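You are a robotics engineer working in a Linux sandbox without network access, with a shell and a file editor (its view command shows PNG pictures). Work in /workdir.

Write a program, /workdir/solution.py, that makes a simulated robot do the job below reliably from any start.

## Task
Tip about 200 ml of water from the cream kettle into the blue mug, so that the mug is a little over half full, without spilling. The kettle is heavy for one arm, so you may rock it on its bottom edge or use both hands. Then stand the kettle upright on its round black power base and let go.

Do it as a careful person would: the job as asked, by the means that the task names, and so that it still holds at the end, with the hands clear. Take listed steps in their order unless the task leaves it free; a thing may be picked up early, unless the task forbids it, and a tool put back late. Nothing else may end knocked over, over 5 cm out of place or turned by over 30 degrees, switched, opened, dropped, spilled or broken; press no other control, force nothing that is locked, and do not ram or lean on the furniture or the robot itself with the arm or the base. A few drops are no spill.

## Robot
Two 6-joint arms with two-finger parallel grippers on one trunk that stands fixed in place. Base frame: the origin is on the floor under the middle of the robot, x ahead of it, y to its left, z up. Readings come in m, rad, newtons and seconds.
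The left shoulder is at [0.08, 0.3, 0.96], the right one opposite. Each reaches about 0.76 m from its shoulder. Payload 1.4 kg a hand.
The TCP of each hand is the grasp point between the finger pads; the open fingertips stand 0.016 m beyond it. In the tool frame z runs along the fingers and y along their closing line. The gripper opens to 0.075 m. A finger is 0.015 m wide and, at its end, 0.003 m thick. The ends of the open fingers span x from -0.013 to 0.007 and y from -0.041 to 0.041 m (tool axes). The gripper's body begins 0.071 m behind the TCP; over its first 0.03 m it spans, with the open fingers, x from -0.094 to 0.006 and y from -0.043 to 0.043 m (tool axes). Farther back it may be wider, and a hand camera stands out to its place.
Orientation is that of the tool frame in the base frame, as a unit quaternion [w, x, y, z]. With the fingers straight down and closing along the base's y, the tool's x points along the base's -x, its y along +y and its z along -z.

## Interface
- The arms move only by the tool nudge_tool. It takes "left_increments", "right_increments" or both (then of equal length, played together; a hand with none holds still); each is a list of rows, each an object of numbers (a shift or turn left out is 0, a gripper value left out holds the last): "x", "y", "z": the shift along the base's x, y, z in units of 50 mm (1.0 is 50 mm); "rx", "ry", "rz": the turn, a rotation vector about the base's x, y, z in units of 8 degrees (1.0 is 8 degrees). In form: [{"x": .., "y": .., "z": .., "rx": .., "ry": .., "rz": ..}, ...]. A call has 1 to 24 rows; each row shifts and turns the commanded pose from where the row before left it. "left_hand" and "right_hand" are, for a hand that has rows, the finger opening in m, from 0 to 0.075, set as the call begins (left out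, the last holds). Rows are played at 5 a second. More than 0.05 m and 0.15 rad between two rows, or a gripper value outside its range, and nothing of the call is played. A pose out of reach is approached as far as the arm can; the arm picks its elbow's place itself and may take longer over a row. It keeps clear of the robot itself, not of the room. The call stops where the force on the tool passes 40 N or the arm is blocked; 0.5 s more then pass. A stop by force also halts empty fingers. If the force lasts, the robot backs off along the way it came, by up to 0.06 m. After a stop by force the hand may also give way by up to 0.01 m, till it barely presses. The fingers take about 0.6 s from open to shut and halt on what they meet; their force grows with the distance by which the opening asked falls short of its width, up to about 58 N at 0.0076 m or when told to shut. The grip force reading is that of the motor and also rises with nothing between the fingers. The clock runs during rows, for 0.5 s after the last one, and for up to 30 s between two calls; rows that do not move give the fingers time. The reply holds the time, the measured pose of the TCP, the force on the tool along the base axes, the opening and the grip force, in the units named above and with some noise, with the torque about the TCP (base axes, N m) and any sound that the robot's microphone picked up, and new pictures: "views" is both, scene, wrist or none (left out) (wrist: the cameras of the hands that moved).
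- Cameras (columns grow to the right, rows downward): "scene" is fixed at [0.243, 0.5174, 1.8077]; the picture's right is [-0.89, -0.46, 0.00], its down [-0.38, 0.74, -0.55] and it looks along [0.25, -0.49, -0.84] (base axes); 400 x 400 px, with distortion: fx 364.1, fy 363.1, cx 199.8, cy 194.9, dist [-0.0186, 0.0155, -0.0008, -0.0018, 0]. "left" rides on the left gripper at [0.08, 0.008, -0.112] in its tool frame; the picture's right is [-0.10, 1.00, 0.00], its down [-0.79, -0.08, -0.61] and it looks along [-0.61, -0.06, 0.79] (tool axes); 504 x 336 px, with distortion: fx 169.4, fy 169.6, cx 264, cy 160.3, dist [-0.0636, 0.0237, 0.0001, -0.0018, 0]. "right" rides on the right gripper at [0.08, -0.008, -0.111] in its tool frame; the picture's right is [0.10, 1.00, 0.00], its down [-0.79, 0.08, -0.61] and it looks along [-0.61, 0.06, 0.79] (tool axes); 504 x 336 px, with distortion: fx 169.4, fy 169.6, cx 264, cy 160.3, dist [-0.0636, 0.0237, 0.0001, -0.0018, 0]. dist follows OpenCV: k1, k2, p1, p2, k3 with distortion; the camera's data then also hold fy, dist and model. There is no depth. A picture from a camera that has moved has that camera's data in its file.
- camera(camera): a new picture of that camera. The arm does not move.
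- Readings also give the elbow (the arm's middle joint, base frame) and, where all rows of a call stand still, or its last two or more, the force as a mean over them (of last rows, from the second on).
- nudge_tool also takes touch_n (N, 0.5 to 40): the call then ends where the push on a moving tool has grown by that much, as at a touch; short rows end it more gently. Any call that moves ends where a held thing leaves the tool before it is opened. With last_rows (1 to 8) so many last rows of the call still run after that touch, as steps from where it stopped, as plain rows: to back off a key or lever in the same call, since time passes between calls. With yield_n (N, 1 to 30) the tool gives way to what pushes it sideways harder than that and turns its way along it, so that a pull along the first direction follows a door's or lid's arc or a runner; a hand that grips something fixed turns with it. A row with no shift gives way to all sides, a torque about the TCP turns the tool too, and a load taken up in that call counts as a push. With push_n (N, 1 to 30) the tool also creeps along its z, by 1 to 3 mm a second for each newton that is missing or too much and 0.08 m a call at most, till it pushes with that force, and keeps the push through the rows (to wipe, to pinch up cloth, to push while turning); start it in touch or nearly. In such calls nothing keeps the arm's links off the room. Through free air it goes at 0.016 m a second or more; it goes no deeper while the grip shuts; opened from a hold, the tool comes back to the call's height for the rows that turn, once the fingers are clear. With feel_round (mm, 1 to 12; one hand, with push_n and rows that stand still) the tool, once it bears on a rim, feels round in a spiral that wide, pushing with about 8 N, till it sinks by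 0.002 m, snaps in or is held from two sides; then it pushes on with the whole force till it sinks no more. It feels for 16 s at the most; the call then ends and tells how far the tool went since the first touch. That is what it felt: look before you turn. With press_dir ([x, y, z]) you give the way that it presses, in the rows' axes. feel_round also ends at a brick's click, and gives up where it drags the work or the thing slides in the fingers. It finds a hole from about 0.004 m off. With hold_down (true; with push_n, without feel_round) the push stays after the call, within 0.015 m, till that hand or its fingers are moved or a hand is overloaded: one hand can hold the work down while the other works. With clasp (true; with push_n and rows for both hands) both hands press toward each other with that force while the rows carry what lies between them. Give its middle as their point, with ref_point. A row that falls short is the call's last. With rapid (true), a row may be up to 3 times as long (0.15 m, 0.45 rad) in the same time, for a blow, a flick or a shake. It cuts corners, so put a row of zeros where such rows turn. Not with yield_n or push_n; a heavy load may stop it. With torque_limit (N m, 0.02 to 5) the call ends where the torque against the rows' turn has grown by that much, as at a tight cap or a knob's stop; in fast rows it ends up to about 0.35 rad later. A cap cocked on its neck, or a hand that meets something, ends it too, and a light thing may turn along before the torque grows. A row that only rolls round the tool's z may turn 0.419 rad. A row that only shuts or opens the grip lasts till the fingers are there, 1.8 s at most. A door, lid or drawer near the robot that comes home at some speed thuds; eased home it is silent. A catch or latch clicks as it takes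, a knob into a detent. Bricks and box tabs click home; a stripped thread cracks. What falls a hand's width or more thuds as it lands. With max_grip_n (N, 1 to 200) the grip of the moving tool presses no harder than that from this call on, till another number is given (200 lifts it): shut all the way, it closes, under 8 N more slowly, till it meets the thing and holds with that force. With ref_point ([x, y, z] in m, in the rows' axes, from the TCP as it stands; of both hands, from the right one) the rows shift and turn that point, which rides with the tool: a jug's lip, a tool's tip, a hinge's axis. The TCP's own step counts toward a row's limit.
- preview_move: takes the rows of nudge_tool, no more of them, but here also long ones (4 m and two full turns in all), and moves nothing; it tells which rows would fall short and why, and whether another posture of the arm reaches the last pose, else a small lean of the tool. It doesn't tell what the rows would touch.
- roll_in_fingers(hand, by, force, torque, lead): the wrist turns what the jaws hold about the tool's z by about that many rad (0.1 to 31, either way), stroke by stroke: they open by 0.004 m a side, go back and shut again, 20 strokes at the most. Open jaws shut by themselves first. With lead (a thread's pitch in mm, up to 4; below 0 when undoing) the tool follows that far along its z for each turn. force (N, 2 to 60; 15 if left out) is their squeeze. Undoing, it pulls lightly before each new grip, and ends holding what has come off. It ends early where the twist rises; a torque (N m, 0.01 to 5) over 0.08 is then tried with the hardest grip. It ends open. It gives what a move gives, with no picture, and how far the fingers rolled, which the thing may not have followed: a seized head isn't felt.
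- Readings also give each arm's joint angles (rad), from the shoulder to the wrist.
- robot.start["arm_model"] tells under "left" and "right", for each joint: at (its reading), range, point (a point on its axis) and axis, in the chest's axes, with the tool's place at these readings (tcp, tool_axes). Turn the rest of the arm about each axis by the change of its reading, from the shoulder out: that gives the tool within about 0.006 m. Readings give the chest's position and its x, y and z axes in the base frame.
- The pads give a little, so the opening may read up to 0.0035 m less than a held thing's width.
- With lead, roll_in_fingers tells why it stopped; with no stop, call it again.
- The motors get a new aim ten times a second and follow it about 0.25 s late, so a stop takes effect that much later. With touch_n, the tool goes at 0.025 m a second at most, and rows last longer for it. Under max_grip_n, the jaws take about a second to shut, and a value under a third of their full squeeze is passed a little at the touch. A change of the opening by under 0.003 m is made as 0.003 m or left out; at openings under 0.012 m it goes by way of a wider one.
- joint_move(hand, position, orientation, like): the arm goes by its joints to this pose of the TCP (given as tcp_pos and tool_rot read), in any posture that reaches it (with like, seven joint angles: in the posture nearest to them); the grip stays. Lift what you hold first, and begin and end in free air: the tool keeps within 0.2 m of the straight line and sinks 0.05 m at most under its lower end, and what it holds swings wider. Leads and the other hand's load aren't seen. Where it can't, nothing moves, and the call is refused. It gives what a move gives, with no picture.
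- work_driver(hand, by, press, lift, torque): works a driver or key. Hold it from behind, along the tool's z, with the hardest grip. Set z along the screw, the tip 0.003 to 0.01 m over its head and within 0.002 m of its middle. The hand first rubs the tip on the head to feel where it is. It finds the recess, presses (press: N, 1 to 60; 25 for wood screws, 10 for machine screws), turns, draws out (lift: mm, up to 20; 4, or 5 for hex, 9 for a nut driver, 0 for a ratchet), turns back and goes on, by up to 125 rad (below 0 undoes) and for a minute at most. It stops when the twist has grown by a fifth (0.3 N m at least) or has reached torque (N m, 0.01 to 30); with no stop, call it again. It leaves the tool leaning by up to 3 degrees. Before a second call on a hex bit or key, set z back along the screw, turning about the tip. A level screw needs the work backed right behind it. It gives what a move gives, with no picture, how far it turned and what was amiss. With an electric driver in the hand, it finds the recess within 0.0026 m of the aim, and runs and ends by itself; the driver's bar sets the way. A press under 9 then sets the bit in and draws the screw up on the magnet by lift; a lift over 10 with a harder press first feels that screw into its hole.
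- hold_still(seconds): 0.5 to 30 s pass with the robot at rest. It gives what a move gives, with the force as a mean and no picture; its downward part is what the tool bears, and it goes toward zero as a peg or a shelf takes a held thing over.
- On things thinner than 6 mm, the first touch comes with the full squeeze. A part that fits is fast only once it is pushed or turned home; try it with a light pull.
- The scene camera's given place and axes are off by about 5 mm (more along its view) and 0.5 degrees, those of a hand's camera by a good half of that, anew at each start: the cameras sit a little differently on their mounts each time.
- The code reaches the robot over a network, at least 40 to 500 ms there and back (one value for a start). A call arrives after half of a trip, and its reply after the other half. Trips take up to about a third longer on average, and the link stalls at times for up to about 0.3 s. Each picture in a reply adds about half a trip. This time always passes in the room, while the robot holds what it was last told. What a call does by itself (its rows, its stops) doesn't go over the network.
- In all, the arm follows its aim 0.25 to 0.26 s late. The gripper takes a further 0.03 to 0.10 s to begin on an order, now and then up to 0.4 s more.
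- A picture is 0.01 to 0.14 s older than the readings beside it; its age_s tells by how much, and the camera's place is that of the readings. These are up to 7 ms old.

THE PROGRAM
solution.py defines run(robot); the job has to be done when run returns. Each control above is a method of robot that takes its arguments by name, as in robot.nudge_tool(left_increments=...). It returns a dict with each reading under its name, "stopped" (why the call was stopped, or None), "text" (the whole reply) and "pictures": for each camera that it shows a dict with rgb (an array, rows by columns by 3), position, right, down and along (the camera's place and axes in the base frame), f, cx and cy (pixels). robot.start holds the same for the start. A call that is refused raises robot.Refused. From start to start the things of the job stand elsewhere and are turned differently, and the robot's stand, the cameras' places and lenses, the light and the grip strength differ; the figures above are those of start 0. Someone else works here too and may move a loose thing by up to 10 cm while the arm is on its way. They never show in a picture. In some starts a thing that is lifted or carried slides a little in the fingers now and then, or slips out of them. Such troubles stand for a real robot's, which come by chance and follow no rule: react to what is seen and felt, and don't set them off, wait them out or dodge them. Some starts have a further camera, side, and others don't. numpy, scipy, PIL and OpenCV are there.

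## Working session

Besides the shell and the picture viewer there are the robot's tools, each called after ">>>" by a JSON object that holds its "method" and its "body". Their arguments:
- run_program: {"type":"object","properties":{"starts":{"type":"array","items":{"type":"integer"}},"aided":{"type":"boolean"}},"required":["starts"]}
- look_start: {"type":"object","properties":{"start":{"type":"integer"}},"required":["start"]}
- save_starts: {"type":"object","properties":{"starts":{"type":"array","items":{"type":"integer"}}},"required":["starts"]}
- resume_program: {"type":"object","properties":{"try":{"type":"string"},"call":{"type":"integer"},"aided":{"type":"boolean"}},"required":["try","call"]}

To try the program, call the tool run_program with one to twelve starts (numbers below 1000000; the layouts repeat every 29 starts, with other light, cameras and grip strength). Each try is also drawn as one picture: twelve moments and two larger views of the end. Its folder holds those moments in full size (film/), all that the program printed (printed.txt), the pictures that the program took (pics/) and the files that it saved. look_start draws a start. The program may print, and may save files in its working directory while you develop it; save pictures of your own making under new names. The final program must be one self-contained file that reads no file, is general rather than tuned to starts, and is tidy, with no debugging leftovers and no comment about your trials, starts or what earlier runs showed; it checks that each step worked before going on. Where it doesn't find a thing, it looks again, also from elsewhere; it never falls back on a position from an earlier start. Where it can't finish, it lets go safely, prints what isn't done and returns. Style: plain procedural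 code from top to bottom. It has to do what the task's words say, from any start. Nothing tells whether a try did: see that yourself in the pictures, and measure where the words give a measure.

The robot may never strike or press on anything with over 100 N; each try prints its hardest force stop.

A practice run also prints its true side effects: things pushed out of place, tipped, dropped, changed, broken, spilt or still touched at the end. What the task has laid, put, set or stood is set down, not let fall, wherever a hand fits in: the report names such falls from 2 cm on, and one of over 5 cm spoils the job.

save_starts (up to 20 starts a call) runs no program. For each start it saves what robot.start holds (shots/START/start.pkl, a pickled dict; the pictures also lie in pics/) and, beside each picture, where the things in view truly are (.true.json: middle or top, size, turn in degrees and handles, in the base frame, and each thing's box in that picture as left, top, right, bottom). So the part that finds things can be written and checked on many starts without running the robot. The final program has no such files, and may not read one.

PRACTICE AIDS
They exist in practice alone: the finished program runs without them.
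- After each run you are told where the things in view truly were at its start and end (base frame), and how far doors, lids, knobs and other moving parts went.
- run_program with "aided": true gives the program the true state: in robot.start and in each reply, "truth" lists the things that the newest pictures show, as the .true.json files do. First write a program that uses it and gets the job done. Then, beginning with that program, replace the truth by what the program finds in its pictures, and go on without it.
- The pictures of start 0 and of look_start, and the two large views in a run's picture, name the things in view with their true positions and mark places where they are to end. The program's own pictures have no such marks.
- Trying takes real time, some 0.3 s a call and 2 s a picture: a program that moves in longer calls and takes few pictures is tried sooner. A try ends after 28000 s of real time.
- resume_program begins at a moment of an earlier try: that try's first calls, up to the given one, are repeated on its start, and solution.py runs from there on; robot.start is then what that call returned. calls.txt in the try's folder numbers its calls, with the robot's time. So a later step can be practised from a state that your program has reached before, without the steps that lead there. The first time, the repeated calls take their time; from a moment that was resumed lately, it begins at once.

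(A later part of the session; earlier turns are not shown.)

```bash
cd /workdir && wc -l src/*.py && cat dev/mk.sh && cat src/10_arm.py src/20_see.py
```

```text
  209 src/10_arm.py
  406 src/20_see.py
  141 src/30_plan.py
  191 src/40_take.py
  145 src/50_carry.py
  129 src/60_pour.py
   48 src/70_run.py
   90 src/dbg.py
 1359 total
#!/bin/sh
# mk.sh NAME [RUN CALL [KEY]]
cd /workdir; cat $(ls src/[1-8]*.py) src/dbg.py dev/$1.py > solution.py
[ -n "$2" ] && python -c "
import pickle;print('\\nRESUMED =',repr(($3,pickle.load(open('runs/$2/states.pkl','rb'))[${4:-$3}])))" >> solution.py
python -c "import ast;ast.parse(open('solution.py').read())"
import cv2
import numpy as np
from scipy.ndimage import median_filter
from scipy.optimize import differential_evolution
from scipy.spatial.transform import Rotation

DEG = np.pi / 180
UP = np.array([0.0, 0.0, 1.0])

# The arms: joints are base turn, shoulder, elbow, wrist pitch, wrist yaw and roll.
SHOULDER = {"left": np.array([0.06, 0.3, 0.96]), "right": np.array([0.06, -0.3, 0.96])}
UPPER_ARM, FOREARM, WRIST_LINK, ELBOW_BEND = 0.264, 0.25234, 0.074, 0.24008
WRIST_TO_TCP = np.array([0.044, 0.0, 0.1663])
LEVEL_HAND = np.array([[0, 0, 1.0], [0, 1, 0], [-1, 0, 0]])
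JOINT_LOW = np.array([-140, -85, 19, -86, -86, -116]) * DEG
JOINT_HIGH = np.array([140, 116, 170, 86, 86, 116]) * DEG
STIFFNESS = np.array([80, 80, 80, 10.5, 10.5, 10.5])
FRICTION = np.array([0.2, 0.7, 0.6, 0.45, 0.35, 0.35]) * DEG
DROOP = np.array([0.0, 0.3, -0.2, -0.5, 0.0, 0.0]) * DEG

# Each camera's error has twelve numbers: in the joints of its arm, then a turn and a shift on its mount.
CAMERAS = {"left": np.arange(12), "right": 12 + np.arange(12), "scene": 24 + np.arange(12), "side": 36 + np.arange(12)}
HAND_DOUBT = np.r_[np.array([1.2, 1.8, 1.8, 3, 2.7, 3, 0.3, 0.3, 0.3]) * DEG, 0.0017, 0.0017, 0.0035]
FIXED_DOUBT = np.r_[np.zeros(6), np.full(3, 0.5 * DEG), 0.005, 0.005, 0.01]
JOINT_PLAY = 0.25 * DEG

# The newest reply, the cameras' errors and the doubt in them, what each arm was told, and what is known of the things.
state = {}


def unit(angle):
    return np.array([np.cos(angle), np.sin(angle), 0.0])


def bearing(vector):
    return np.arctan2(vector[1], vector[0])


def wrap(angle):
    return (angle + np.pi) % (2 * np.pi) - np.pi


def flat(vector):
    return np.hypot(vector[0], vector[1])


def turn(vector):
    return Rotation.from_rotvec(vector).as_matrix()


def turn_of(matrix):
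    return Rotation.from_matrix(matrix).as_rotvec()


def about(axis, angle):
    c, s = np.cos(angle), np.sin(angle)
    if axis == "x":
        return np.array([[1, 0, 0], [0, c, -s], [0, s, c]])
    if axis == "y":
        return np.array([[c, 0, s], [0, 1, 0], [-s, 0, c]])
    return np.array([[c, -s, 0], [s, c, 0], [0, 0, 1]])


def hand(heading, pitch, roll=0.0):
    """Tool axes for fingers that point along heading and down by pitch; unrolled, the camera is underneath."""
    return about("z", heading) @ about("y", pitch) @ about("x", roll) @ LEVEL_HAND


def joints_for(side, place, axes):
    """Joint angles for a tool pose, and the reach in m that is to spare there."""
    wrist = place - axes @ WRIST_TO_TCP - SHOULDER[side]
    swing = bearing(wrist)
    local = about("z", -swing) @ axes @ LEVEL_HAND.T
    yaw = np.arcsin(np.clip(local[1, 0], -1, 1))
    pitch = np.arctan2(-local[2, 0], local[0, 0])
    rest = (about("y", pitch) @ about("z", yaw)).T @ local
    out = flat(wrist) - 0.02 - WRIST_LINK * np.cos(pitch)
    up = wrist[2] + WRIST_LINK * np.sin(pitch)
    span = np.hypot(out, up)
    reached = min(span, UPPER_ARM + FOREARM - 0.0012)
    bend = np.arccos(max((reached**2 - UPPER_ARM**2 - FOREARM**2) / (2 * UPPER_ARM * FOREARM), -1))
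    shoulder = np.arctan2(out, up) - np.arctan2(FOREARM * np.sin(bend), UPPER_ARM + FOREARM * np.cos(bend))
    elbow = bend + ELBOW_BEND
    angles = [swing, shoulder, elbow, pitch + np.pi / 2 - shoulder - elbow, yaw, np.arctan2(rest[2, 1], rest[1, 1])]
    return np.array(angles), UPPER_ARM + FOREARM - span


def arm_points(side, joints):
    """Shoulder, elbow, forearm's end, wrist and TCP for these joint angles, and the tool axes."""
    swing, shoulder, elbow, wrist_pitch, yaw, roll = joints
    fore, pitch = shoulder + elbow - ELBOW_BEND, shoulder + elbow + wrist_pitch - np.pi / 2
    links = [[0.02, 0, 0], [UPPER_ARM * np.sin(shoulder), 0, UPPER_ARM * np.cos(shoulder)],
             [FOREARM * np.sin(fore), 0, FOREARM * np.cos(fore)],
             [WRIST_LINK * np.cos(pitch), 0, -WRIST_LINK * np.sin(pitch)]]
    points = np.cumsum(links, axis=0) @ about("z", swing).T + SHOULDER[side]
    axes = about("z", swing) @ about("y", pitch) @ about("z", yaw) @ about("x", roll) @ LEVEL_HAND
    return np.vstack([points, points[-1] + axes @ WRIST_TO_TCP]), axes


def pose_for(side, joints):
    points, axes = arm_points(side, joints)
    return points[-1], axes


def joint_error(side):
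    return state["errors"][CAMERAS[side][:6]]


def joints_to(side, place, axes):
    """As joints_for, but as the joints will read: allows for the error last seen in their readings."""
    joints, spare = joints_for(side, place, axes)
    return joints - joint_error(side), spare


def spare_reach(side, place, axes):
    """Reach to spare at a pose; below zero it is too far, or beyond a joint's range."""
    joints, spare = joints_to(side, place, axes)
    beyond = np.delete(np.maximum(JOINT_LOW - joints, joints - JOINT_HIGH), 2).max()
    return min(spare, -0.3 * beyond)


def give(side, joints, load):
    """How far each joint has to be told beyond its angle for the TCP to exert a load (force, then torque)."""
    place, axes = pose_for(side, joints)
    nearby = [pose_for(side, joints + 1e-5 * step) for step in np.eye(6)]
    levers = np.array([np.r_[p - place, turn_of(a @ axes.T)] for p, a in nearby]) / 1e-5
    return levers @ load / STIFFNESS


def measured(side):
    w, x, y, z = state["reply"][side + "_tool_rot"]
    return np.array(state["reply"][side + "_tcp_pos"]), Rotation.from_quat([x, y, z, w]).as_matrix()


def grip_width(side):
    return state["reply"][side + "_grip_width"]


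def read_joints(side):
    return joints_for(side, *measured(side))[0]


def actual(side):
    return pose_for(side, read_joints(side) + joint_error(side))


def sent(side):
    return pose_for(side, state[side]["joints"] + joint_error(side))


def restart_from_here(side, told=None):
    """Takes the arm to be meant where it is. Unless its command is known, it hangs free and a little short of it."""
    arm, joints = state[side], read_joints(side)
    arm.update(joints=joints, told=told or pose_for(side, joints + DROOP + FRICTION * arm["way"]))


def eased(count):
    return (1 - np.cos(np.pi * np.arange(1, count + 1) / count)) / 2


def follow(robot, side, poses, opening=None, loads=None, **options):
    """Takes a hand through poses, allowing for the joints' droop and friction and for loads. False if it was stopped."""
    arm, rows = state[side], []
    for index, (place, axes) in enumerate(poses):
        joints = joints_to(side, place, axes)[0]
        arm["way"] = np.clip(arm["way"] + (joints - arm["joints"]) / (0.4 * DEG), -1, 1)
        arm["joints"] = joints
        aim = joints + DROOP + FRICTION * arm["way"]
        if loads is not None:
            extra = give(side, joints, loads[index])
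            aim = aim + extra + 0.1 * np.abs(extra) * arm["way"]
        (start, start_axes), (goal, goal_axes) = arm["told"], pose_for(side, np.clip(aim, JOINT_LOW, JOINT_HIGH))
        shift, spin = goal - start, turn_of(goal_axes @ start_axes.T)
        count = int(max(np.linalg.norm(shift) / 0.048, np.linalg.norm(spin) / 0.145)) + 1
        rows += [dict(zip(("x", "y", "z", "rx", "ry", "rz"), (np.r_[shift / 0.05, spin / (8 * DEG)] / count).tolist()))] * count
        arm["told"] = goal, goal_axes
    if opening is not None:
        options[side + "_hand"] = opening
    for first in range(0, len(rows), 24):
        state["reply"] = robot.nudge_tool(**{side + "_increments": rows[first:first + 24]}, **options)
        if state["reply"]["stopped"]:
            print(f"The {side} arm was stopped: {state['reply']['stopped'][:90]}")
            restart_from_here(side, told=measured(side))
            return False
    return True


def move(robot, side, place, axes=None, pace=4 * DEG, **options):
    """A move in which the joints turn together, starting and ending gently, by pace a row on average."""
    start = state[side]["joints"] + joint_error(side)
    goal = joints_for(side, place, sent(side)[1] if axes is None else axes)[0]
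    path = [pose_for(side, start + (goal - start) * share) for share in eased(int(np.abs(goal - start).max() / pace) + 2)]
    return follow(robot, side, path + path[-1:], **options)


def set_fingers(robot, side, opening, force=200, rows=5):
    return follow(robot, side, [sent(side)] * rows, opening, max_grip_n=force)


def settle(robot, side, within=0.003):
    """In free air, shifts the command till the hand reads where it was sent."""
    for _ in range(3):
        (place, axes), (goal, goal_axes), (told, told_axes) = actual(side), sent(side), state[side]["told"]
        if np.linalg.norm(place - goal) < within:
            break
        state[side]["told"] = told + 0.7 * (place - goal), turn(0.5 * turn_of(axes @ goal_axes.T)) @ told_axes
        if not follow(robot, side, [sent(side)] * 3):
            return False
    return True


# The things. A kettle's axes stand on the middle of its foot, x toward the spout; a mug's x is its handle.
BENCH, FOOT, MUG_HEIGHT = 0.86, 0.876, 0.095
HANDLE = [(-0.066, 0, 0.1783), (-0.1052, 0, 0.1783), (-0.1219, 0, 0.1598), (-0.1268, 0, 0.0692), (-0.1165, 0, 0.0467), (-0.08, 0, 0.0355)]
BEAK = [(0.0574, -0.0236, 0.196), (0.079, 0, 0.196), (0.0574, 0.0236, 0.196)]
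LID, LID_FRONT = [(0.059, 0.1963), (0.0582, 0.2), (0.045, 0.2034), (0.025, 0.2057)], 0.045
LID_KNOB, BRIM = [(0.008, 0.2164), (0.0113, 0.219), (0.0113, 0.2236), (0.0085, 0.2255)], (0.0625, 0.193)
FINGER = [[(0.005, 0.0033, 0.015), (0.005, 0.0072, -0.008), (0.005, 0.0162, -0.03), (0.005, 0.0236, -0.048)],
          [(-0.0088, 0, 0.013), (-0.0198, 0, 0), (-0.0319, 0, -0.02), (-0.0463, 0, -0.04)]]

# Kinds of edges: the thing's side of it is darker, bluer, just different or less blue.
DARK, BLUE, ANY, WARM = 0, 1, 2, 3


def kettle_radius(z):
    return 0.0815 - 0.1122 * z


def ring(radius, z, count):
    angles = np.linspace(-np.pi, np.pi, count, endpoint=False)
    return np.c_[radius * np.cos(angles), radius * np.sin(angles), np.full(count, z)]


def edge(points, inside, kind, keep=True, closed=False):
    """Rows of an outline: a point, its tangent, the way to the thing's own side, and the kind of edge."""
    along = np.roll(points, -1, 0) - np.roll(points, 1, 0) if closed else np.gradient(points, axis=0)
    inward = inside - points
    along, inward = (v / np.linalg.norm(v, axis=1, keepdims=True) for v in (along, inward))
    return np.c_[points, along, inward, np.broadcast_to(kind, len(points)), np.broadcast_to(keep, len(points))]


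def path_through(corners, count):
    """Evenly spaced points on a path through corners."""
    path = np.array(corners)
    lengths = np.r_[0, np.cumsum(np.linalg.norm(np.diff(path, axis=0), axis=1))]
    return np.stack([np.interp(np.linspace(0, lengths[-1], count), lengths, c) for c in path.T], 1)


def tube_edges(path, radius, eye, kind):
    aside = np.cross(np.gradient(path, axis=0), eye - path)
    aside *= radius / np.linalg.norm(aside, axis=1, keepdims=True)
    return [edge(path + sign * aside, path, kind) for sign in (-1, 1)]


def cone_edges(low, high, eye, kind, count):
    """The two sides of a cone's silhouette, between rings given as (radius, z)."""
    slope = (high[0] - low[0]) / (high[1] - low[1])
    half = np.arccos(np.clip((low[0] + slope * (eye[2] - low[1])) / flat(eye), -1, 1))
    radii, heights = np.linspace(low, high, count).T
    axis = heights[:, None] * UP
    return [edge(axis + radii[:, None] * unit(bearing(eye) + sign * half), axis, kind, 0 < half < np.pi) for sign in (-1, 1)]


def facing(points, eye):
    """How squarely the wall of a round body faces eye at these points."""
    return (points * (eye - points))[:, :2].sum(1) / flat(points.T) / np.linalg.norm(eye - points, axis=1)


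def drop_hidden(rows, eye, radius_at, top):
    """Unmarks the rows that lie behind a round body."""
    sight = eye - rows[:, :3]
    sight /= np.linalg.norm(sight, axis=1, keepdims=True)
    probe = rows[:, None, :3] + sight[:, None] * np.linspace(0.004, 0.24, 40)[:, None]
    z = probe[..., 2]
    within = (z > 0) & (z < top) & (np.hypot(probe[..., 0], probe[..., 1]) < radius_at(z) - 0.0015)
    rows[within.any(1), 10] = 0
    return rows


def hull_edge(points, eye, kind, count):
    """The silhouette of the convex body that has these points."""
    sight = points.mean(0) - eye
    across = unit(bearing(sight) + np.pi / 2)
    seen = (points - eye) @ np.c_[across, np.cross(sight, across)] / ((points - eye) @ sight)[:, None]
    corners = points[cv2.convexHull(seen.astype(np.float32), returnPoints=False).ravel()]
    return edge(path_through(np.vstack([corners, corners[0]]), count + 1)[1:], points.mean(0), kind, closed=True)


def kettle_outline(eye):
    """The lid, its knob, the beak, the dark foot, the water gauge, the sides and the handle, as seen from eye."""
    band, brim = ring(kettle_radius(0.016), 0.016, 64), ring(*BRIM, 48)
    heights = np.r_[np.linspace(0.034, 0.1374, 12), 0.1374, np.linspace(0.1374, 0.034, 12), 0.034]
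    angles = 77.8 * DEG + np.r_[np.full(12, -0.0125), 0, np.full(12, 0.0125), 0] / kettle_radius(heights)
    gauge = np.c_[kettle_radius(heights) * np.cos(angles), kettle_radius(heights) * np.sin(angles), heights]
    lid = hull_edge(np.minimum(np.vstack([ring(*circle, 48) for circle in LID]), [LID_FRONT, 1, 1]), eye, DARK, 56)
    knob = hull_edge(np.vstack([ring(*circle, 24) for circle in LID_KNOB]) + [0.013, 0, 0], eye, DARK, 16)
    behind = knob[:, :3] + (knob[:, :3] - eye) * (knob[:, 2:3] - 0.2) / np.maximum(eye[2] - knob[:, 2:3], 1e-3)
    knob[:, 10] = flat(behind.T) > 0.064
    lid[:, 10] = eye[2] > 0.17
    body = np.vstack([lid, knob, edge(path_through(BEAK, 10), 0.196 * UP, ANY, eye[2] > 0.17),
                      edge(brim, brim - UP, ANY, (facing(brim, eye) > 0.1) & (eye[2] < 0.17), closed=True),
                      edge(band, band - UP, DARK, facing(band, eye) > 0.25, closed=True),
                      edge(gauge, gauge.mean(0), DARK, facing(gauge, eye) > 0.25, closed=True),
                      *cone_edges((kettle_radius(0.03), 0.03), (kettle_radius(0.18), 0.18), eye, ANY, 14)])
    sight = (eye - body[:, :3]) / np.linalg.norm(eye - body[:, :3], axis=1, keepdims=True)
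    offset = path_through(HANDLE, 40)[None] - body[:, None, :3]
    ahead = (offset * sight[:, None]).sum(2)
    body[((ahead > 0) & ((offset**2).sum(2) - ahead**2 < 0.015**2)).any(1), 10] = 0
    return drop_hidden(np.vstack([body, *tube_edges(path_through(HANDLE, 22), 0.0108, eye, DARK)]), eye, kettle_radius, 0.195)


def base_outline(eye):
    low, high = ring(0.0894, BENCH - FOOT, 48), ring(0.0894, 0.004, 48)
< truncated lines 330-362 >
... + p2 * (r2 + 2 * x * x)
    v = y * grow + 2 * p2 * x * y + p1 * (r2 + 2 * y * y)
    return np.stack([picture["f"] * u + picture["cx"], picture.get("fy", picture["f"]) * v + picture["cy"]], -1)


def robot_mask(picture, camera, sides):
    """The pixels that these arms and hands may cover."""
    mask = np.zeros(picture["rgb"].shape[:2], np.uint8)
    for side in sides:
        place, axes = measured(side)
        half = grip_width(side) / 2
        parts = [[(x, sign * y, z) for z, xs, ys in ((0.018, (-0.013, 0.007), (half, half + 0.004)),
                                                     (-0.062, (-0.09, 0.007), (half, half + 0.028))) for x in xs for y in ys] for sign in (-1, 1)]
        parts.append([(x, y, z) for x in (-0.094, 0.008) for y in (-0.05, 0.05) for z in (-0.055, -0.14)])
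        for part in parts:
            corners = project(picture, place + np.array(part) @ axes.T)
            cv2.fillConvexPoly(mask, cv2.convexHull(corners.astype(np.int32)), 1)
        if side != camera:
            points = arm_points(side, joints_for(side, place, axes)[0])[0]
            for point in np.vstack([np.linspace(a, b, 8) for a, b in zip(points[:3], points[1:4])]):
                depth = (point - picture["position"]) @ picture["along"]
                if depth > 0.08:
                    cv2.circle(mask, project(picture, point).astype(int).tolist(), int(0.05 * picture["f"] / depth), 1, -1)
    return cv2.dilate(mask, np.ones((7, 7), np.uint8))


def prepare(picture, camera, sides=SHOULDER):
    """Adds layers to a picture: brightness and warmth of colour against the light nearby, and 1 where the robot isn't in the way."""
    picture = {key: np.array(value, float) if key in ("position", "right", "down", "along") else value
               for key, value in picture.items()}
    rgb = cv2.GaussianBlur(picture["rgb"].astype(np.float32), (0, 0), 0.7)
    light = cv2.GaussianBlur(rgb.mean(2), (0, 0), 12) + 30
    shade, warmth = rgb.mean(2) / light, (rgb[..., 0] - rgb[..., 2]) / light
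    picture["layers"] = np.dstack([shade, warmth, 1 - robot_mask(picture, camera, sides)]).astype(np.float32)
    picture["camera"], picture["joints"] = camera, read_joints(camera) if camera in SHOULDER else None
    return picture


def sample(layers, pixels):
    """The layers at pixels of any shape; 0 beyond the picture."""
    grid = pixels.reshape(-1, pixels.shape[-2], 2).astype(np.float32)
    values = [cv2.remap(layers, part[..., 0], part[..., 1], cv2.INTER_LINEAR) for part in np.array_split(grid, len(grid) // 30000 + 1)]
    return np.concatenate(values).reshape(*pixels.shape[:-1], -1)


def edge_strength(layers, pixels, normals, kinds, gap=1.0):
    """How well the picture shows edges of these kinds at pixels (..., n, 2), and whether they can be seen."""
    inner, outer = sample(layers, pixels + gap * normals), sample(layers, pixels - gap * normals)
    darker, bluer = np.moveaxis(outer - inner, -1, 0)[:2]
    strength = np.choose(kinds.astype(int), [darker, bluer, np.hypot(darker, 1.5 * bluer), -bluer])
    seen = np.minimum(inner[..., 2], outer[..., 2]) > 0.99
    return np.maximum(strength, 0) * seen, seen


def true_camera(picture, errors):
    """The picture with its camera where it truly is."""
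    camera, error = picture["camera"], errors[CAMERAS[picture["camera"]]]
    axes = np.c_[picture["right"], picture["down"], picture["along"]]
    position, axes = picture["position"] + axes @ error[9:], axes @ turn(error[6:9])
    if picture["joints"] is not None:
        (read, read_tool), (place, tool) = (pose_for(camera, picture["joints"] + extra) for extra in (0, error[:6]))
        position, axes = place + tool @ read_tool.T @ (position - read), tool @ read_tool.T @ axes
    return {**picture, "position": position, "right": axes[:, 0], "down": axes[:, 1], "along": axes[:, 2]}


def outline_in(picture, model, values):
    """A model's visible outline: its pixels, normals and kinds, and a function for how the pixels move with each value.

    The values are the cameras' errors followed by those of the model."""
    eye = true_camera(picture, values)["position"]
    parts = [outline((eye - origin) @ axes) for outline, origin, axes in model(values[48:])]
    parts = [rows[rows[:, 10] > 0] for rows in parts]

    def pixels(values, nudge=None):
        points = [origin + (rows[:, :3] + (0 if nudge is None else 0.001 * rows[:, nudge:nudge + 3])) @ axes.T
                  for rows, (_, origin, axes) in zip(parts, model(values[48:]))]
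        return project(true_camera(picture, values), np.vstack(points))

    def slopes():
        result = np.zeros((*here.shape, len(values)))
        for column in np.r_[CAMERAS[picture["camera"]], 48:len(values)]:
            result[..., column] = (pixels(values + 1e-4 * (np.arange(len(values)) == column)) - here) / 1e-4
        return result

    here = pixels(values)
    along, inward = pixels(values, 3) - here, pixels(values, 6) - here
    normals = along[:, ::-1] * [1, -1] / (np.linalg.norm(along, axis=1, keepdims=True) + 1e-9)
    normals *= np.sign((normals * inward).sum(1, keepdims=True))
    return here, normals, np.vstack(parts)[:, 9], slopes


def nearest_edges(picture, model, values, reach):
    """For each point of the outline: how far off the picture's edge is, the trust in that, whether it is in sight, and its slopes."""
    here, normals, kinds, slopes = outline_in(picture, model, values)
    offsets = np.arange(-reach, reach + 0.1, 0.25)
    strength, seen = edge_strength(picture["layers"], here + offsets[:, None, None] * normals, normals, kinds)
    best = np.argmax(strength * np.exp(-(offsets[:, None] / (2.4 * reach)) ** 2), 0)
    miss, height = offsets[best], strength[best, np.arange(len(best))]
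    trust = np.clip((height - 0.03) / 0.12, 0, 1) * seen.all(0) * (np.abs(miss) < reach)
    return miss, trust, seen.all(0), (slopes() * normals[..., None]).sum(1)


def refine(pictures, model, values, prior, doubt, reaches=(6, 4, 3, 2, 2)):
    """Pulls a model onto the edges in pictures, against a prior and the doubt (covariance) in it.

    Gives the values, the doubt that is left and, for each picture, the share of its edges found and the share in sight."""
    for reach in reaches:
        views = [nearest_edges(picture, model, values, reach) for picture in pictures]
        miss, trust, _, slopes = (np.concatenate(part) for part in zip(*views))
        step = np.zeros(len(values))
        for _ in range(4):
            weight = trust / (1 + ((miss - slopes @ step) / (0.3 * reach)) ** 2) / 2.0**2
            left = np.linalg.solve(np.eye(len(values)) + doubt @ slopes.T @ (weight[:, None] * slopes), doubt)
            step = prior - values + left @ slopes.T @ (weight * (miss - slopes @ (prior - values)))
        values = values + step
    found = [(trust * np.exp(-0.5 * (miss - slopes @ step) ** 2)).sum() / max(seen.sum(), 1) for miss, trust, seen, slopes in views]
    return values, (left + left.T) / 2, np.array(found), np.array([view[2].mean() for view in views])


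def best_shift(picture, model, values, span, step=2.0):
    """The shift in pixels, up to span, at which the outline fits the picture best, and how well it does there."""
    here, normals, kinds, _ = outline_in(picture, model, values)
    steps = np.arange(-span, span + 0.1, step)
    shifts = np.stack(np.meshgrid(steps, steps), -1).reshape(-1, 1, 2)
    strength, seen = edge_strength(picture["layers"], here + shifts, normals, kinds, 0.5 + step)
    scores = (np.minimum(strength, 0.3) - 0.1 * seen).sum(1)
    return shifts[np.argmax(scores), 0], scores.max()


def shifted(picture, model, values, doubt, shift):
    """The likeliest values that move the outline by shift pixels, and the doubt that is left."""
    slopes = outline_in(picture, model, values)[3]().mean(0)
    gain = doubt @ slopes.T @ np.linalg.inv(slopes @ doubt @ slopes.T + 0.25 * np.eye(2))
    return values + gain @ shift, doubt - gain @ slopes @ doubt


def kettle_axes(spout, tilt=0.0, lean=0.0):
    return about("z", spout) @ about("x", lean) @ about("y", tilt)


def standing_kettle(values):
    """Values: the kettle's x, y and spout bearing, and the base's offset from it."""
    x, y, spout, base_x, base_y = values
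    return [(kettle_outline, np.array([x, y, FOOT]), about("z", spout)),
            (covered_base_outline, np.array([x + base_x, y + base_y, FOOT]), np.eye(3))]


def resting_kettle(values):
    """Values: x and y of the middle of the kettle's foot, its spout bearing, tilt and lean, and the base's x and y."""
    axes = kettle_axes(*values[2:5])
    return [(kettle_outline, np.r_[values[:2], FOOT + kettle_radius(0) * flat(axes[:, 2])], axes),
            (covered_base_outline, np.r_[values[5:], FOOT], np.eye(3))]


def bare_base(values):
    return [(base_outline, np.r_[values[:2], FOOT], np.eye(3))]


def standing_mug(values):
    """Values: the mug's x, y and handle bearing."""
    return [(mug_outline, np.array([values[0], values[1], BENCH]), about("z", values[2]))]


def patch(picture, places, radii, heights, angles):
    """Brightness and warmth on rings round each of many places; angles count from the camera's side. Neutral where hidden."""
    picture = true_camera(picture, state["errors"])
    toward = np.arctan2(*(picture["position"][:2] - places).T[::-1])[:, None, None] + np.array(angles)
    radii, heights = np.array(radii)[:, None], np.array(heights)[:, None]
    points = np.stack(np.broadcast_arrays(places[:, :1, None] + radii * np.cos(toward), places[:, 1:, None] + radii * np.sin(toward), heights), -1)
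    values = sample(picture["layers"], project(picture, points))
    return np.where(values[..., 2] > 0.99, values[..., 0], 0.7), values[..., 1] * (values[..., 2] > 0.99)


def kettle_likeness(picture, places):
    """A light body between a dark lid and a dark foot."""
    heights, front = np.array([0.04, 0.1, 0.16]), np.linspace(-1, 1, 5)
    body = patch(picture, places, kettle_radius(heights), FOOT + heights, front)[0]
    lid = patch(picture, places, [0.02, 0.045], [FOOT + 0.2] * 2, np.arange(6) * np.pi / 3)[0]
    foot = patch(picture, places, [0.083, 0.089], [FOOT + 0.006, FOOT - 0.005], front)[0]
    return body.mean((1, 2)) - np.maximum(lid.mean((1, 2)), foot.mean((1, 2)))


def base_likeness(picture, places):
    """A dark disc on a lighter bench."""
    around = np.arange(16) * np.pi / 8
    inside = patch(picture, places, [0.05, 0.078], [FOOT] * 2, around)[0]
    return patch(picture, places, [0.105], [BENCH], around)[0].mean((1, 2)) - inside.mean((1, 2))


def mug_likeness(picture, places):
    """A round rim with a blue side under it or a blue handle beside it."""
    around, rim = np.arange(24) * np.pi / 12, BENCH + MUG_HEIGHT
    side = patch(picture, places, [0.038] * 2, [BENCH + 0.03, BENCH + 0.07], np.linspace(-1, 1, 5))[1]
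    handle = patch(picture, places, [0.052, 0.066], [rim - 0.013, rim - 0.02], around)[1]
    blue = np.clip(np.maximum(-side.mean((1, 2)), -handle.mean(1).min(1)) / 0.12, 0, 1)
    shade, warmth = patch(picture, places[blue > 0.1], [0.036, 0.043], [rim] * 2, around)
    blue[blue <= 0.1] = 0
    blue[blue > 0] *= np.minimum(np.hypot(shade[:, 0] - shade[:, 1], 1.5 * (warmth[:, 0] - warmth[:, 1])) / 0.3, 1).mean(1)
    return blue


def search(picture, model, likeness, extra=(), near=None):
    """Looks for a thing all over the bench, or within 0.14 m of a place. Gives its values, or None."""
    places = np.stack(np.meshgrid(np.arange(0.2, 1.05, 0.004), np.arange(-0.7, 0.7, 0.004)), -1).reshape(-1, 2)
    if near is not None:
        places = places[np.linalg.norm(places - near[:2], axis=1) < 0.14]
    scores = likeness(picture, places)
    spread = np.r_[np.zeros(48), 0.02, 0.02, 0.3, extra]
    best, top = (0, None), scores.max()
    for _ in range(5):
        place, like = places[np.argmax(scores)], scores.max()
        if like <= max(0.6 * top, 0.2):
            break
        scores[np.linalg.norm(places - place, axis=1) < 0.03] = 0
        trials = [np.r_[state["errors"], place, angle, np.zeros(len(extra))] for angle in np.arange(-180, 180, 6) * DEG]
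        fits = [best_shift(picture, model, values, 4, 1.0) for values in trials]
        for index in np.argsort([-score for _, score in fits])[:3]:
            values = shifted(picture, model, trials[index], np.diag(spread**2 * (np.arange(len(spread)) < 50)), fits[index][0])[0]
            values, _, (found,), (in_sight,) = refine([picture], model, values, values, np.diag(spread**2), (3, 2, 2, 2))
            merit = best_shift(picture, model, values, 0, 1.0)[1]
            if found > 0.55 and in_sight > 0.55 and merit > best[0]:
                best = (merit, values[48:])
    return best[1]


def look(robot, camera, sides=SHOULDER):
    return prepare(robot.camera(camera=camera)["pictures"][camera], camera, sides)


def fit(pictures, model, guess, spread, span=16, tries=4, learn=True):
    """Fits a model in pictures, starting from several guesses, and learns their cameras' errors.

    Gives the model's values, or None if the last picture doesn't show it. Others that don't are left out."""
    prior, random, best = np.r_[state["errors"], guess], np.random.default_rng(0), None
    doubt = np.diag(np.r_[np.zeros(48), spread] ** 2)
    doubt[:48, :48] = state["doubt"] * learn
    for picture in pictures:
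        if learn and picture["joints"] is not None:
            doubt[CAMERAS[picture["camera"]][:6], CAMERAS[picture["camera"]][:6]] += JOINT_PLAY**2
    for trial in range(tries):
        loose = trial % 2
        values, rest = random.multivariate_normal(prior, 0.3 * (trial > 1) * doubt, check_valid="ignore"), doubt
        for picture in pictures:
            values, rest = shifted(picture, model, values, rest, best_shift(picture, model, values, span)[0])
        values, rest, found, in_sight = refine(pictures, model, values, prior, doubt * 4**loose, (14, 14, 9) * loose + (6, 4, 3, 2, 2))
        if best is None or found @ in_sight > best[2] @ best[3] + 0.02:
            best = values, rest, found, in_sight
        if best[2].min() > 0.75:
            break
    values, rest, found, in_sight = best
    DEBUG_FIT(pictures, model, values, prior, found, in_sight)
    shown = np.minimum(found / 0.45, in_sight / 0.25)
    if shown[:-1].min(initial=1) < 1:
        worst = np.argmin(shown[:-1])
        return fit(pictures[:worst] + pictures[worst + 1:], model, guess, spread, span, tries, learn)
    if shown[-1] < 1:
        return None
    if learn:
        state["errors"], state["doubt"] = values[:48], rest[:48, :48]
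    return values[48:]


def see_fingers(robot, side):
    """Learns from the fingers' place in its picture how a hand's camera sits on its mount."""
    picture = {**look(robot, side, ()), "joints": None}

    def fingers(_):
        return [(lambda eye: finger_outline(grip_width(side) / 2), *measured(side))]

    fit([picture], fingers, np.zeros(0), np.zeros(0), 8)
```

```bash
cd /workdir && cat src/30_plan.py src/40_take.py
```

```text
# Places on the kettle, in its own axes, and its weight with the water in N.
TOE, LIP = np.array([0.08, 0, 0]), np.array([0.0767, 0, 0.196])
BAR, KNOB = np.array([-0.1225, 0, 0.14]), np.array([0.013, 0, 0.215])
HAND_ON_BAR = hand(-85 * DEG, -5 * DEG)
MIDDLE_OF_MASS, WEIGHT = np.array([-0.004, 0, 0.085]), 14.0
RESTING, POISED = 0.15, 0.35

# Balls (x, y, z, radius) that cover a hand in its tool axes and the kettle in its own.
HAND_BALLS = np.array([[-0.003, 0, 0, 0.02], [-0.025, 0, -0.035, 0.04], [-0.044, 0, -0.09, 0.062],
                       [-0.044, 0, -0.15, 0.05], [0.07, 0, -0.115, 0.035], [0.025, 0, -0.13, 0.03]])
KETTLE_BALLS = np.array([[0, 0, 0.04, 0.09], [0, 0, 0.11, 0.08], [0, 0, 0.175, 0.07], [0.06, 0, 0.185, 0.025],
                         [-0.11, 0, 0.06, 0.035], [-0.11, 0, 0.15, 0.04]])
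CAMERA_PLACE = {"left": np.array([0.08, 0.008, -0.112]), "right": np.array([0.08, -0.008, -0.111])}
CAMERA_AXES = np.array([[0, 1, 0], [-0.79, 0, -0.61], [-0.61, 0, 0.79]])
OTHER = {"left": "right", "right": "left"}


def kettle_with(local, point, spout, tilt):
    """The kettle's origin and axes when a place on it is at point."""
    axes = kettle_axes(spout, tilt)
    return point - axes @ local, axes


def hand_on(origin, axes):
    """The hand's pose that goes with a pose of the held kettle."""
    place, tool = state["grasp"]
    return origin + axes @ place, axes @ tool


def kettle_in(point, axes):
    """The pose of the held kettle that goes with a pose of the hand."""
    place, tool = state["grasp"]
    return point - axes @ tool.T @ place, axes @ tool.T


def held_kettle(side, hand_pose=actual):
    return kettle_in(*hand_pose(side))


def carrying_load(origin, axes):
    lever = axes @ (MIDDLE_OF_MASS - state["grasp"][0])
    return state["weight"] * np.r_[UP, np.cross(lever, UP)]


def sag(side, kettle, load):
    """The way from the hand to its command when it holds the kettle in this pose."""
    joints = joints_to(side, *hand_on(*kettle))[0]
    return pose_for(side, joints + give(side, joints, load) + DROOP)[0] - pose_for(side, joints)[0]


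def placed(balls, origin, axes):
    return np.c_[origin + balls[:, :3] @ axes.T, balls[:, 3]]


def arm_balls(side, place, axes):
    points = arm_points(side, joints_for(side, place, axes)[0])[0]
    links = np.vstack([np.linspace(a, b, 5) for a, b in zip(points[:3], points[1:4])])
    return np.vstack([placed(HAND_BALLS, place, axes), np.c_[links, np.full(len(links), 0.045)]])


def gap(first, second):
    return (np.linalg.norm(first[:, None, :3] - second[None, :, :3], axis=2) - first[:, None, 3] - second[None, :, 3]).min()


def lip_pose(values):
    """The kettle's origin and axes for its lip's place and its spout bearing, tilt and lean."""
    axes = kettle_axes(*values[3:])
    return values[:3] - axes @ LIP, axes


def lip_values(origin, axes):
    return np.r_[origin + axes @ LIP, Rotation.from_matrix(axes).as_euler("ZXY")[[0, 2, 1]]]


def tipped_kettle(values):
    return [(kettle_outline, *lip_pose(values))]


def pouring_values(mug, spout, tilt, higher=0.0):
    """The lip is over the mug's near half, as low as it can be with the foot clear of what lies on the bench."""
    drop = (kettle_axes(spout, tilt) @ (LIP - TOE))[2]
    lip = np.r_[mug[:2], max(BENCH + 0.125, BENCH + 0.085 + drop) + higher] - 0.014 * unit(spout)
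    return np.r_[lip, spout, tilt, 0.0]


def pouring_cost(side, mug, spout):
    """Low where the arm sags little, has room to move and is far from its wrist's limits."""
    worst = 0
    for tilt in np.array([45, 65, 85]) * DEG:
        kettle = lip_pose(pouring_values(mug, spout, tilt))
        joints, spare = joints_to(side, *hand_on(*kettle))
        room = np.minimum(joints - JOINT_LOW, JOINT_HIGH - joints).min()
        balls = placed(KETTLE_BALLS, *kettle)
        worst = max(worst, np.linalg.norm(sag(side, kettle, carrying_load(*kettle))) + 0.15 * max(abs(joints[4]) - 66 * DEG, 0)
                    + 0.5 * max(12 * DEG - room, 0) + 2 * max(0.03 - spare, 0) + max(0.13 - (balls[:, 0] - balls[:, 3]).min(), 0))
    return worst


def pouring_way(side, mug):
    """The best bearing for the spout."""
    spouts = bearing(np.r_[mug[:2], 0] - SHOULDER[side]) + np.arange(-20, 121, 4) * DEG
    return min(spouts, key=lambda spout: pouring_cost(side, mug, spout))


def view_margin(points, eye, axes):
    """How far points lie inside the part of a hand's picture that its shut fingers leave free, as a tangent."""
    right, down, along = CAMERA_AXES @ axes.T @ (points - eye).T
    across, down = np.abs(right) / np.maximum(along, 0.01), down / np.maximum(along, 0.01)
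    return np.min([1.35 - across, 0.9 - np.abs(down), 0.8 * (across - 0.75 * down - 0.21)])


def watching_pose(side, mug, spout):
    """A pose from which this hand's camera looks into the mug and at the lip, clear of the kettle and the other arm."""
    sweep = [lip_pose(pouring_values(mug, spout, tilt * DEG)) for tilt in (45, 65, 85)]
    busy = np.vstack([np.vstack([placed(KETTLE_BALLS, *pose), arm_balls(OTHER[side], *hand_on(*pose))]) for pose in sweep])
    rim = np.r_[mug[:2], BENCH + MUG_HEIGHT]
    busy = np.vstack([busy, np.r_[rim, 0.04], np.r_[state["kettle"][:2], BENCH, 0.25]])
    wanted = rim + np.vstack([ring(0.04, -0.06, 8), ring(0.04, 0, 8), ring(0.02, 0.05, 4)])
    lid = sweep[1][0] + ring(0.05, 0.2, 8) @ sweep[1][1].T

    def pose(choice):
        around, elevation, distance, heading, pitch, roll = choice
        eye = rim + distance * (np.cos(elevation) * unit(around) + np.sin(elevation) * UP)
        axes = hand(bearing(rim - SHOULDER[side]) + heading, pitch, roll)
        return eye - axes @ CAMERA_PLACE[side], axes

    def cost(choice):
        (around, elevation, distance), (place, axes) = choice[:3], pose(choice)
        eye, balls = place + axes @ CAMERA_PLACE[side], arm_balls(side, place, axes)
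        lowest = (balls[:6, 2] - balls[:6, 3]).min()
        return (20 * max(0.03 - spare_reach(side, place, axes), 0) + 50 * max(0.035 - gap(balls, busy), 0)
                + 20 * max(BENCH + 0.13 - lowest, 0) + 4 * abs(distance - 0.17) + 3 * abs(elevation - 52 * DEG)
                + 0.8 * max(abs(wrap(around - spout)) - 98 * DEG, 0) + 3 * max(0.08 - view_margin(wanted, eye, axes), 0)
                + 0.15 * max(-view_margin(lid, eye, axes), 0))

    around = bearing(SHOULDER[side] - rim)
    bounds = [(around - 2.2, around + 2.2), (0.6, 1.2), (0.13, 0.28), (-1.4, 1.4), (-0.4, 1.5), (-2.0, 2.0)]
    results = [differential_evolution(cost, bounds, popsize=8, maxiter=80, seed=seed, polish=False) for seed in range(3)]
    return pose(min(results, key=lambda result: result.fun).x)


def park(robot, side, swing=35 * DEG):
    """Folds an arm up and out of the way."""
    swing *= np.sign(SHOULDER[side][1])
    place = sent(side)[0]
    if place[2] < BENCH + 0.11:
        move(robot, side, np.r_[place[:2], BENCH + 0.12])
    return move(robot, side, SHOULDER[side] + 0.27 * unit(swing) + 0.16 * UP, hand(swing, 50 * DEG))


def find(robot, model, likeness, extra=(), near=None):
    """Searches the fixed cameras' pictures for a thing. Gives its values and the picture that showed it."""
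    for camera in state["fixed"]:
        picture = look(robot, camera)
        values = search(picture, model, likeness, extra, near)
        if values is not None:
            return values, picture
    return None, None


def find_anywhere(robot, model, likeness, extra=(), free=tuple(SHOULDER)):
    """As find; if need be, it moves the free arms out of the way and looks with their cameras too."""
    values = find(robot, model, likeness, extra)[0]
    for swing in (70 * DEG, -15 * DEG, 15 * DEG):
        for side in free:
            if values is None and park(robot, side, swing):
                values = find(robot, model, likeness, extra)[0]
            if values is None:
                values = search(look(robot, side), model, likeness, extra)
    return values


def kettle_pose():
    x, y, spout = state["kettle"][:3]
    return np.array([x, y, FOOT]), kettle_axes(spout)


def sight_kettle(robot, side):
    """Finds the standing kettle anew, and where this hand truly is beside it."""
    values, picture = find(robot, standing_kettle, kettle_likeness, (0.003, 0.003), state["kettle"])
    pictures = ([] if values is None else [picture]) + [look(robot, side)]
    values = fit(pictures, standing_kettle, state["kettle"] if values is None else values, [0.02, 0.02, 0.15, 0.003, 0.003],
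                 16 if joint_error(side).any() else 44, 8)
    if values is not None:
        state["kettle"], state["base"] = values, values[:2] + values[3:]
    return values is not None


def kettle_stays(robot):
    """Just before a grasp: False if a fixed camera shows that the kettle has been moved."""
    values = find(robot, standing_kettle, kettle_likeness, (0.003, 0.003), state["kettle"])[0]
    return values is None or flat(values - state["kettle"]) < 0.012


def face_kettle(robot, side):
    """Looks at the kettle from well back, and from elsewhere if that fails."""
    for aside in (0, 20, -20):
        centre = kettle_pose()[0]
        heading = bearing(centre - SHOULDER[side]) + aside * DEG
        move(robot, side, centre - 0.3 * unit(heading) + 0.24 * UP, hand(heading, 45 * DEG), opening=0.06)
        settle(robot, side, 0.008)
        if sight_kettle(robot, side):
            return True
        park(robot, side)
        values = find_anywhere(robot, standing_kettle, kettle_likeness, (0.003, 0.003))
        if values is None:
            break
        state["kettle"] = values
    return False


def handy_spout(side):
    """The spout's bearing at which this hand reaches the standing kettle's handle best."""
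    return bearing(np.r_[state["base"], 0] - SHOULDER[side]) + 58 * DEG


def wanted_turn(side):
    return wrap(handy_spout(side) - state["kettle"][2])


def knob_stroke(side):
    """The grasp on the knob and the turn that the arm's reach allows in one go. At full stretch the fingertips have to do."""
    (centre, axes), angle, choices = kettle_pose(), wanted_turn(side), []
    knob = centre + axes @ KNOB
    for half in np.linspace(min(abs(angle) / 2, 30 * DEG), min(abs(angle) / 2, 8 * DEG), 8):
        for short in (0, 0.003, 0.006, 0.009):
            tool, spin = hand(bearing(knob - SHOULDER[side]) - np.sign(angle) * half, -7 * DEG), about("z", 2 * np.sign(angle) * half)
            place = knob - short * tool[:, 2]
            spare = min(spare_reach(side, place, tool), spare_reach(side, centre + spin @ (place - centre), spin @ tool))
            choices.append((0.02 * half - 0.6 * short + min(spare, 0.01) + min(spare, 0.002), place, tool, 2 * np.sign(angle) * half))
    return max(choices, key=lambda choice: choice[0])[1:]


def let_go(robot, side, opening):
    """Opens the fingers once the arm has stopped pushing."""
    for _ in range(4):
        restart_from_here(side, told=state[side]["told"])
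        follow(robot, side, [sent(side)] * 3)
        set_fingers(robot, side, opening)
        if grip_width(side) > opening - 0.008:
            break


def turn_once(robot, side):
    """Takes the lid's knob and turns the kettle on its base by one stroke."""
    place, axes, angle = knob_stroke(side)
    heading, before = bearing(axes[:, 2]), kettle_pose()[0]
    move(robot, side, place - 0.15 * unit(heading) + 0.035 * UP, hand(heading, 27 * DEG))
    if not sight_kettle(robot, side) or flat(kettle_pose()[0] - before) > 0.025:
        return
    place, axes, angle = knob_stroke(side)
    if (move(robot, side, place - 0.07 * unit(heading) + 0.025 * UP, axes, 3 * DEG) and kettle_stays(robot)
            and move(robot, side, place - 0.015 * unit(heading) + 0.012 * UP, axes, 2 * DEG) and move(robot, side, place, axes, 1.5 * DEG)):
        settle(robot, side, 0.004)
        set_fingers(robot, side, 0.0, 35, 7)
        DEBUG_SAY(robot, side, f"knob spare {spare_reach(side, place, axes) * 1000:.0f} turn {angle / DEG:.0f}")
        if 0.008 < grip_width(side) < 0.028:
            centre, shares = kettle_pose()[0], np.r_[eased(int(abs(angle) / (3 * DEG)) + 2), 1, 1]
            spins = [about("z", angle * share) for share in shares]
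            follow(robot, side, [(centre + spin @ (place - centre), spin @ axes) for spin in spins],
                   loads=[np.r_[0, 0, 0, 0, 0, 0.3 * np.sign(angle)]] * len(spins))
            DEBUG_SAY(robot, side, "turned")
        let_go(robot, side, 0.06)
    place, axes = sent(side)
    move(robot, side, place + 0.02 * UP - 0.025 * axes[:, 2], pace=2 * DEG)
    move(robot, side, place + 0.03 * UP - 0.11 * axes[:, 2], pace=3 * DEG)


def turn_kettle(robot, side):
    for _ in range(8):
        if not face_kettle(robot, side):
            return False
        if abs(wanted_turn(side)) < 9 * DEG:
            return True
        turn_once(robot, side)
    return abs(wanted_turn(side)) < 25 * DEG


def handle_grasp():
    origin, axes = kettle_pose()
    return origin + axes @ BAR, axes @ HAND_ON_BAR


def holds_handle(side):
    return 0.016 < grip_width(side) < 0.029


def note_grasp(side, origin, axes):
    place, tool = actual(side)
    state["grasp"] = axes.T @ (place - origin), axes.T @ tool


def see_grasp(robot, side):
    """Measures in the hand's own picture how the kettle sits in the fingers."""
    origin, axes = held_kettle(side)

    def kettle_in_hand(values):
        turned = axes @ turn(values[3:])
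        return [(kettle_outline, origin + axes @ BAR + values[:3] - turned @ BAR, turned)]

    values = fit([look(robot, side, [side])], kettle_in_hand, np.zeros(6), [0.002, 0.007, 0.007, 0.3, 0.04, 0.3], 8, 24, learn=False)
    if values is not None:
        note_grasp(side, *kettle_in_hand(values)[0][1:])
    return values is not None


def take_handle(robot, side):
    """Takes the handle from the side, one finger between it and the kettle."""
    before, axes = handle_grasp()
    heading = bearing(axes[:, 2])
    move(robot, side, before - 0.14 * unit(heading) + 0.08 * UP, hand(heading + 10 * DEG, 30 * DEG), opening=0.05)
    if not sight_kettle(robot, side) or flat(handle_grasp()[0] - before) > 0.025:
        return False
    place, axes = handle_grasp()
    if (move(robot, side, place - 0.07 * axes[:, 2] + 0.05 * UP, axes) and move(robot, side, place - 0.05 * axes[:, 2], pace=2 * DEG)
            and settle(robot, side) and kettle_stays(robot) and move(robot, side, place, axes, 2 * DEG) and settle(robot, side)):
        set_fingers(robot, side, 0.0, rows=6)
        DEBUG_SAY(robot, side, "handle")
        note_grasp(side, *kettle_pose())
        if holds_handle(side) and see_grasp(robot, side):
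            return True
        let_go(robot, side, 0.05)
    leave_handle(robot, side)
    return False


def leave_handle(robot, side):
    place, axes = sent(side)
    move(robot, side, place - 0.055 * axes[:, 2], pace=2 * DEG)
    move(robot, side, place - 0.09 * axes[:, 2] + 0.11 * UP)
```

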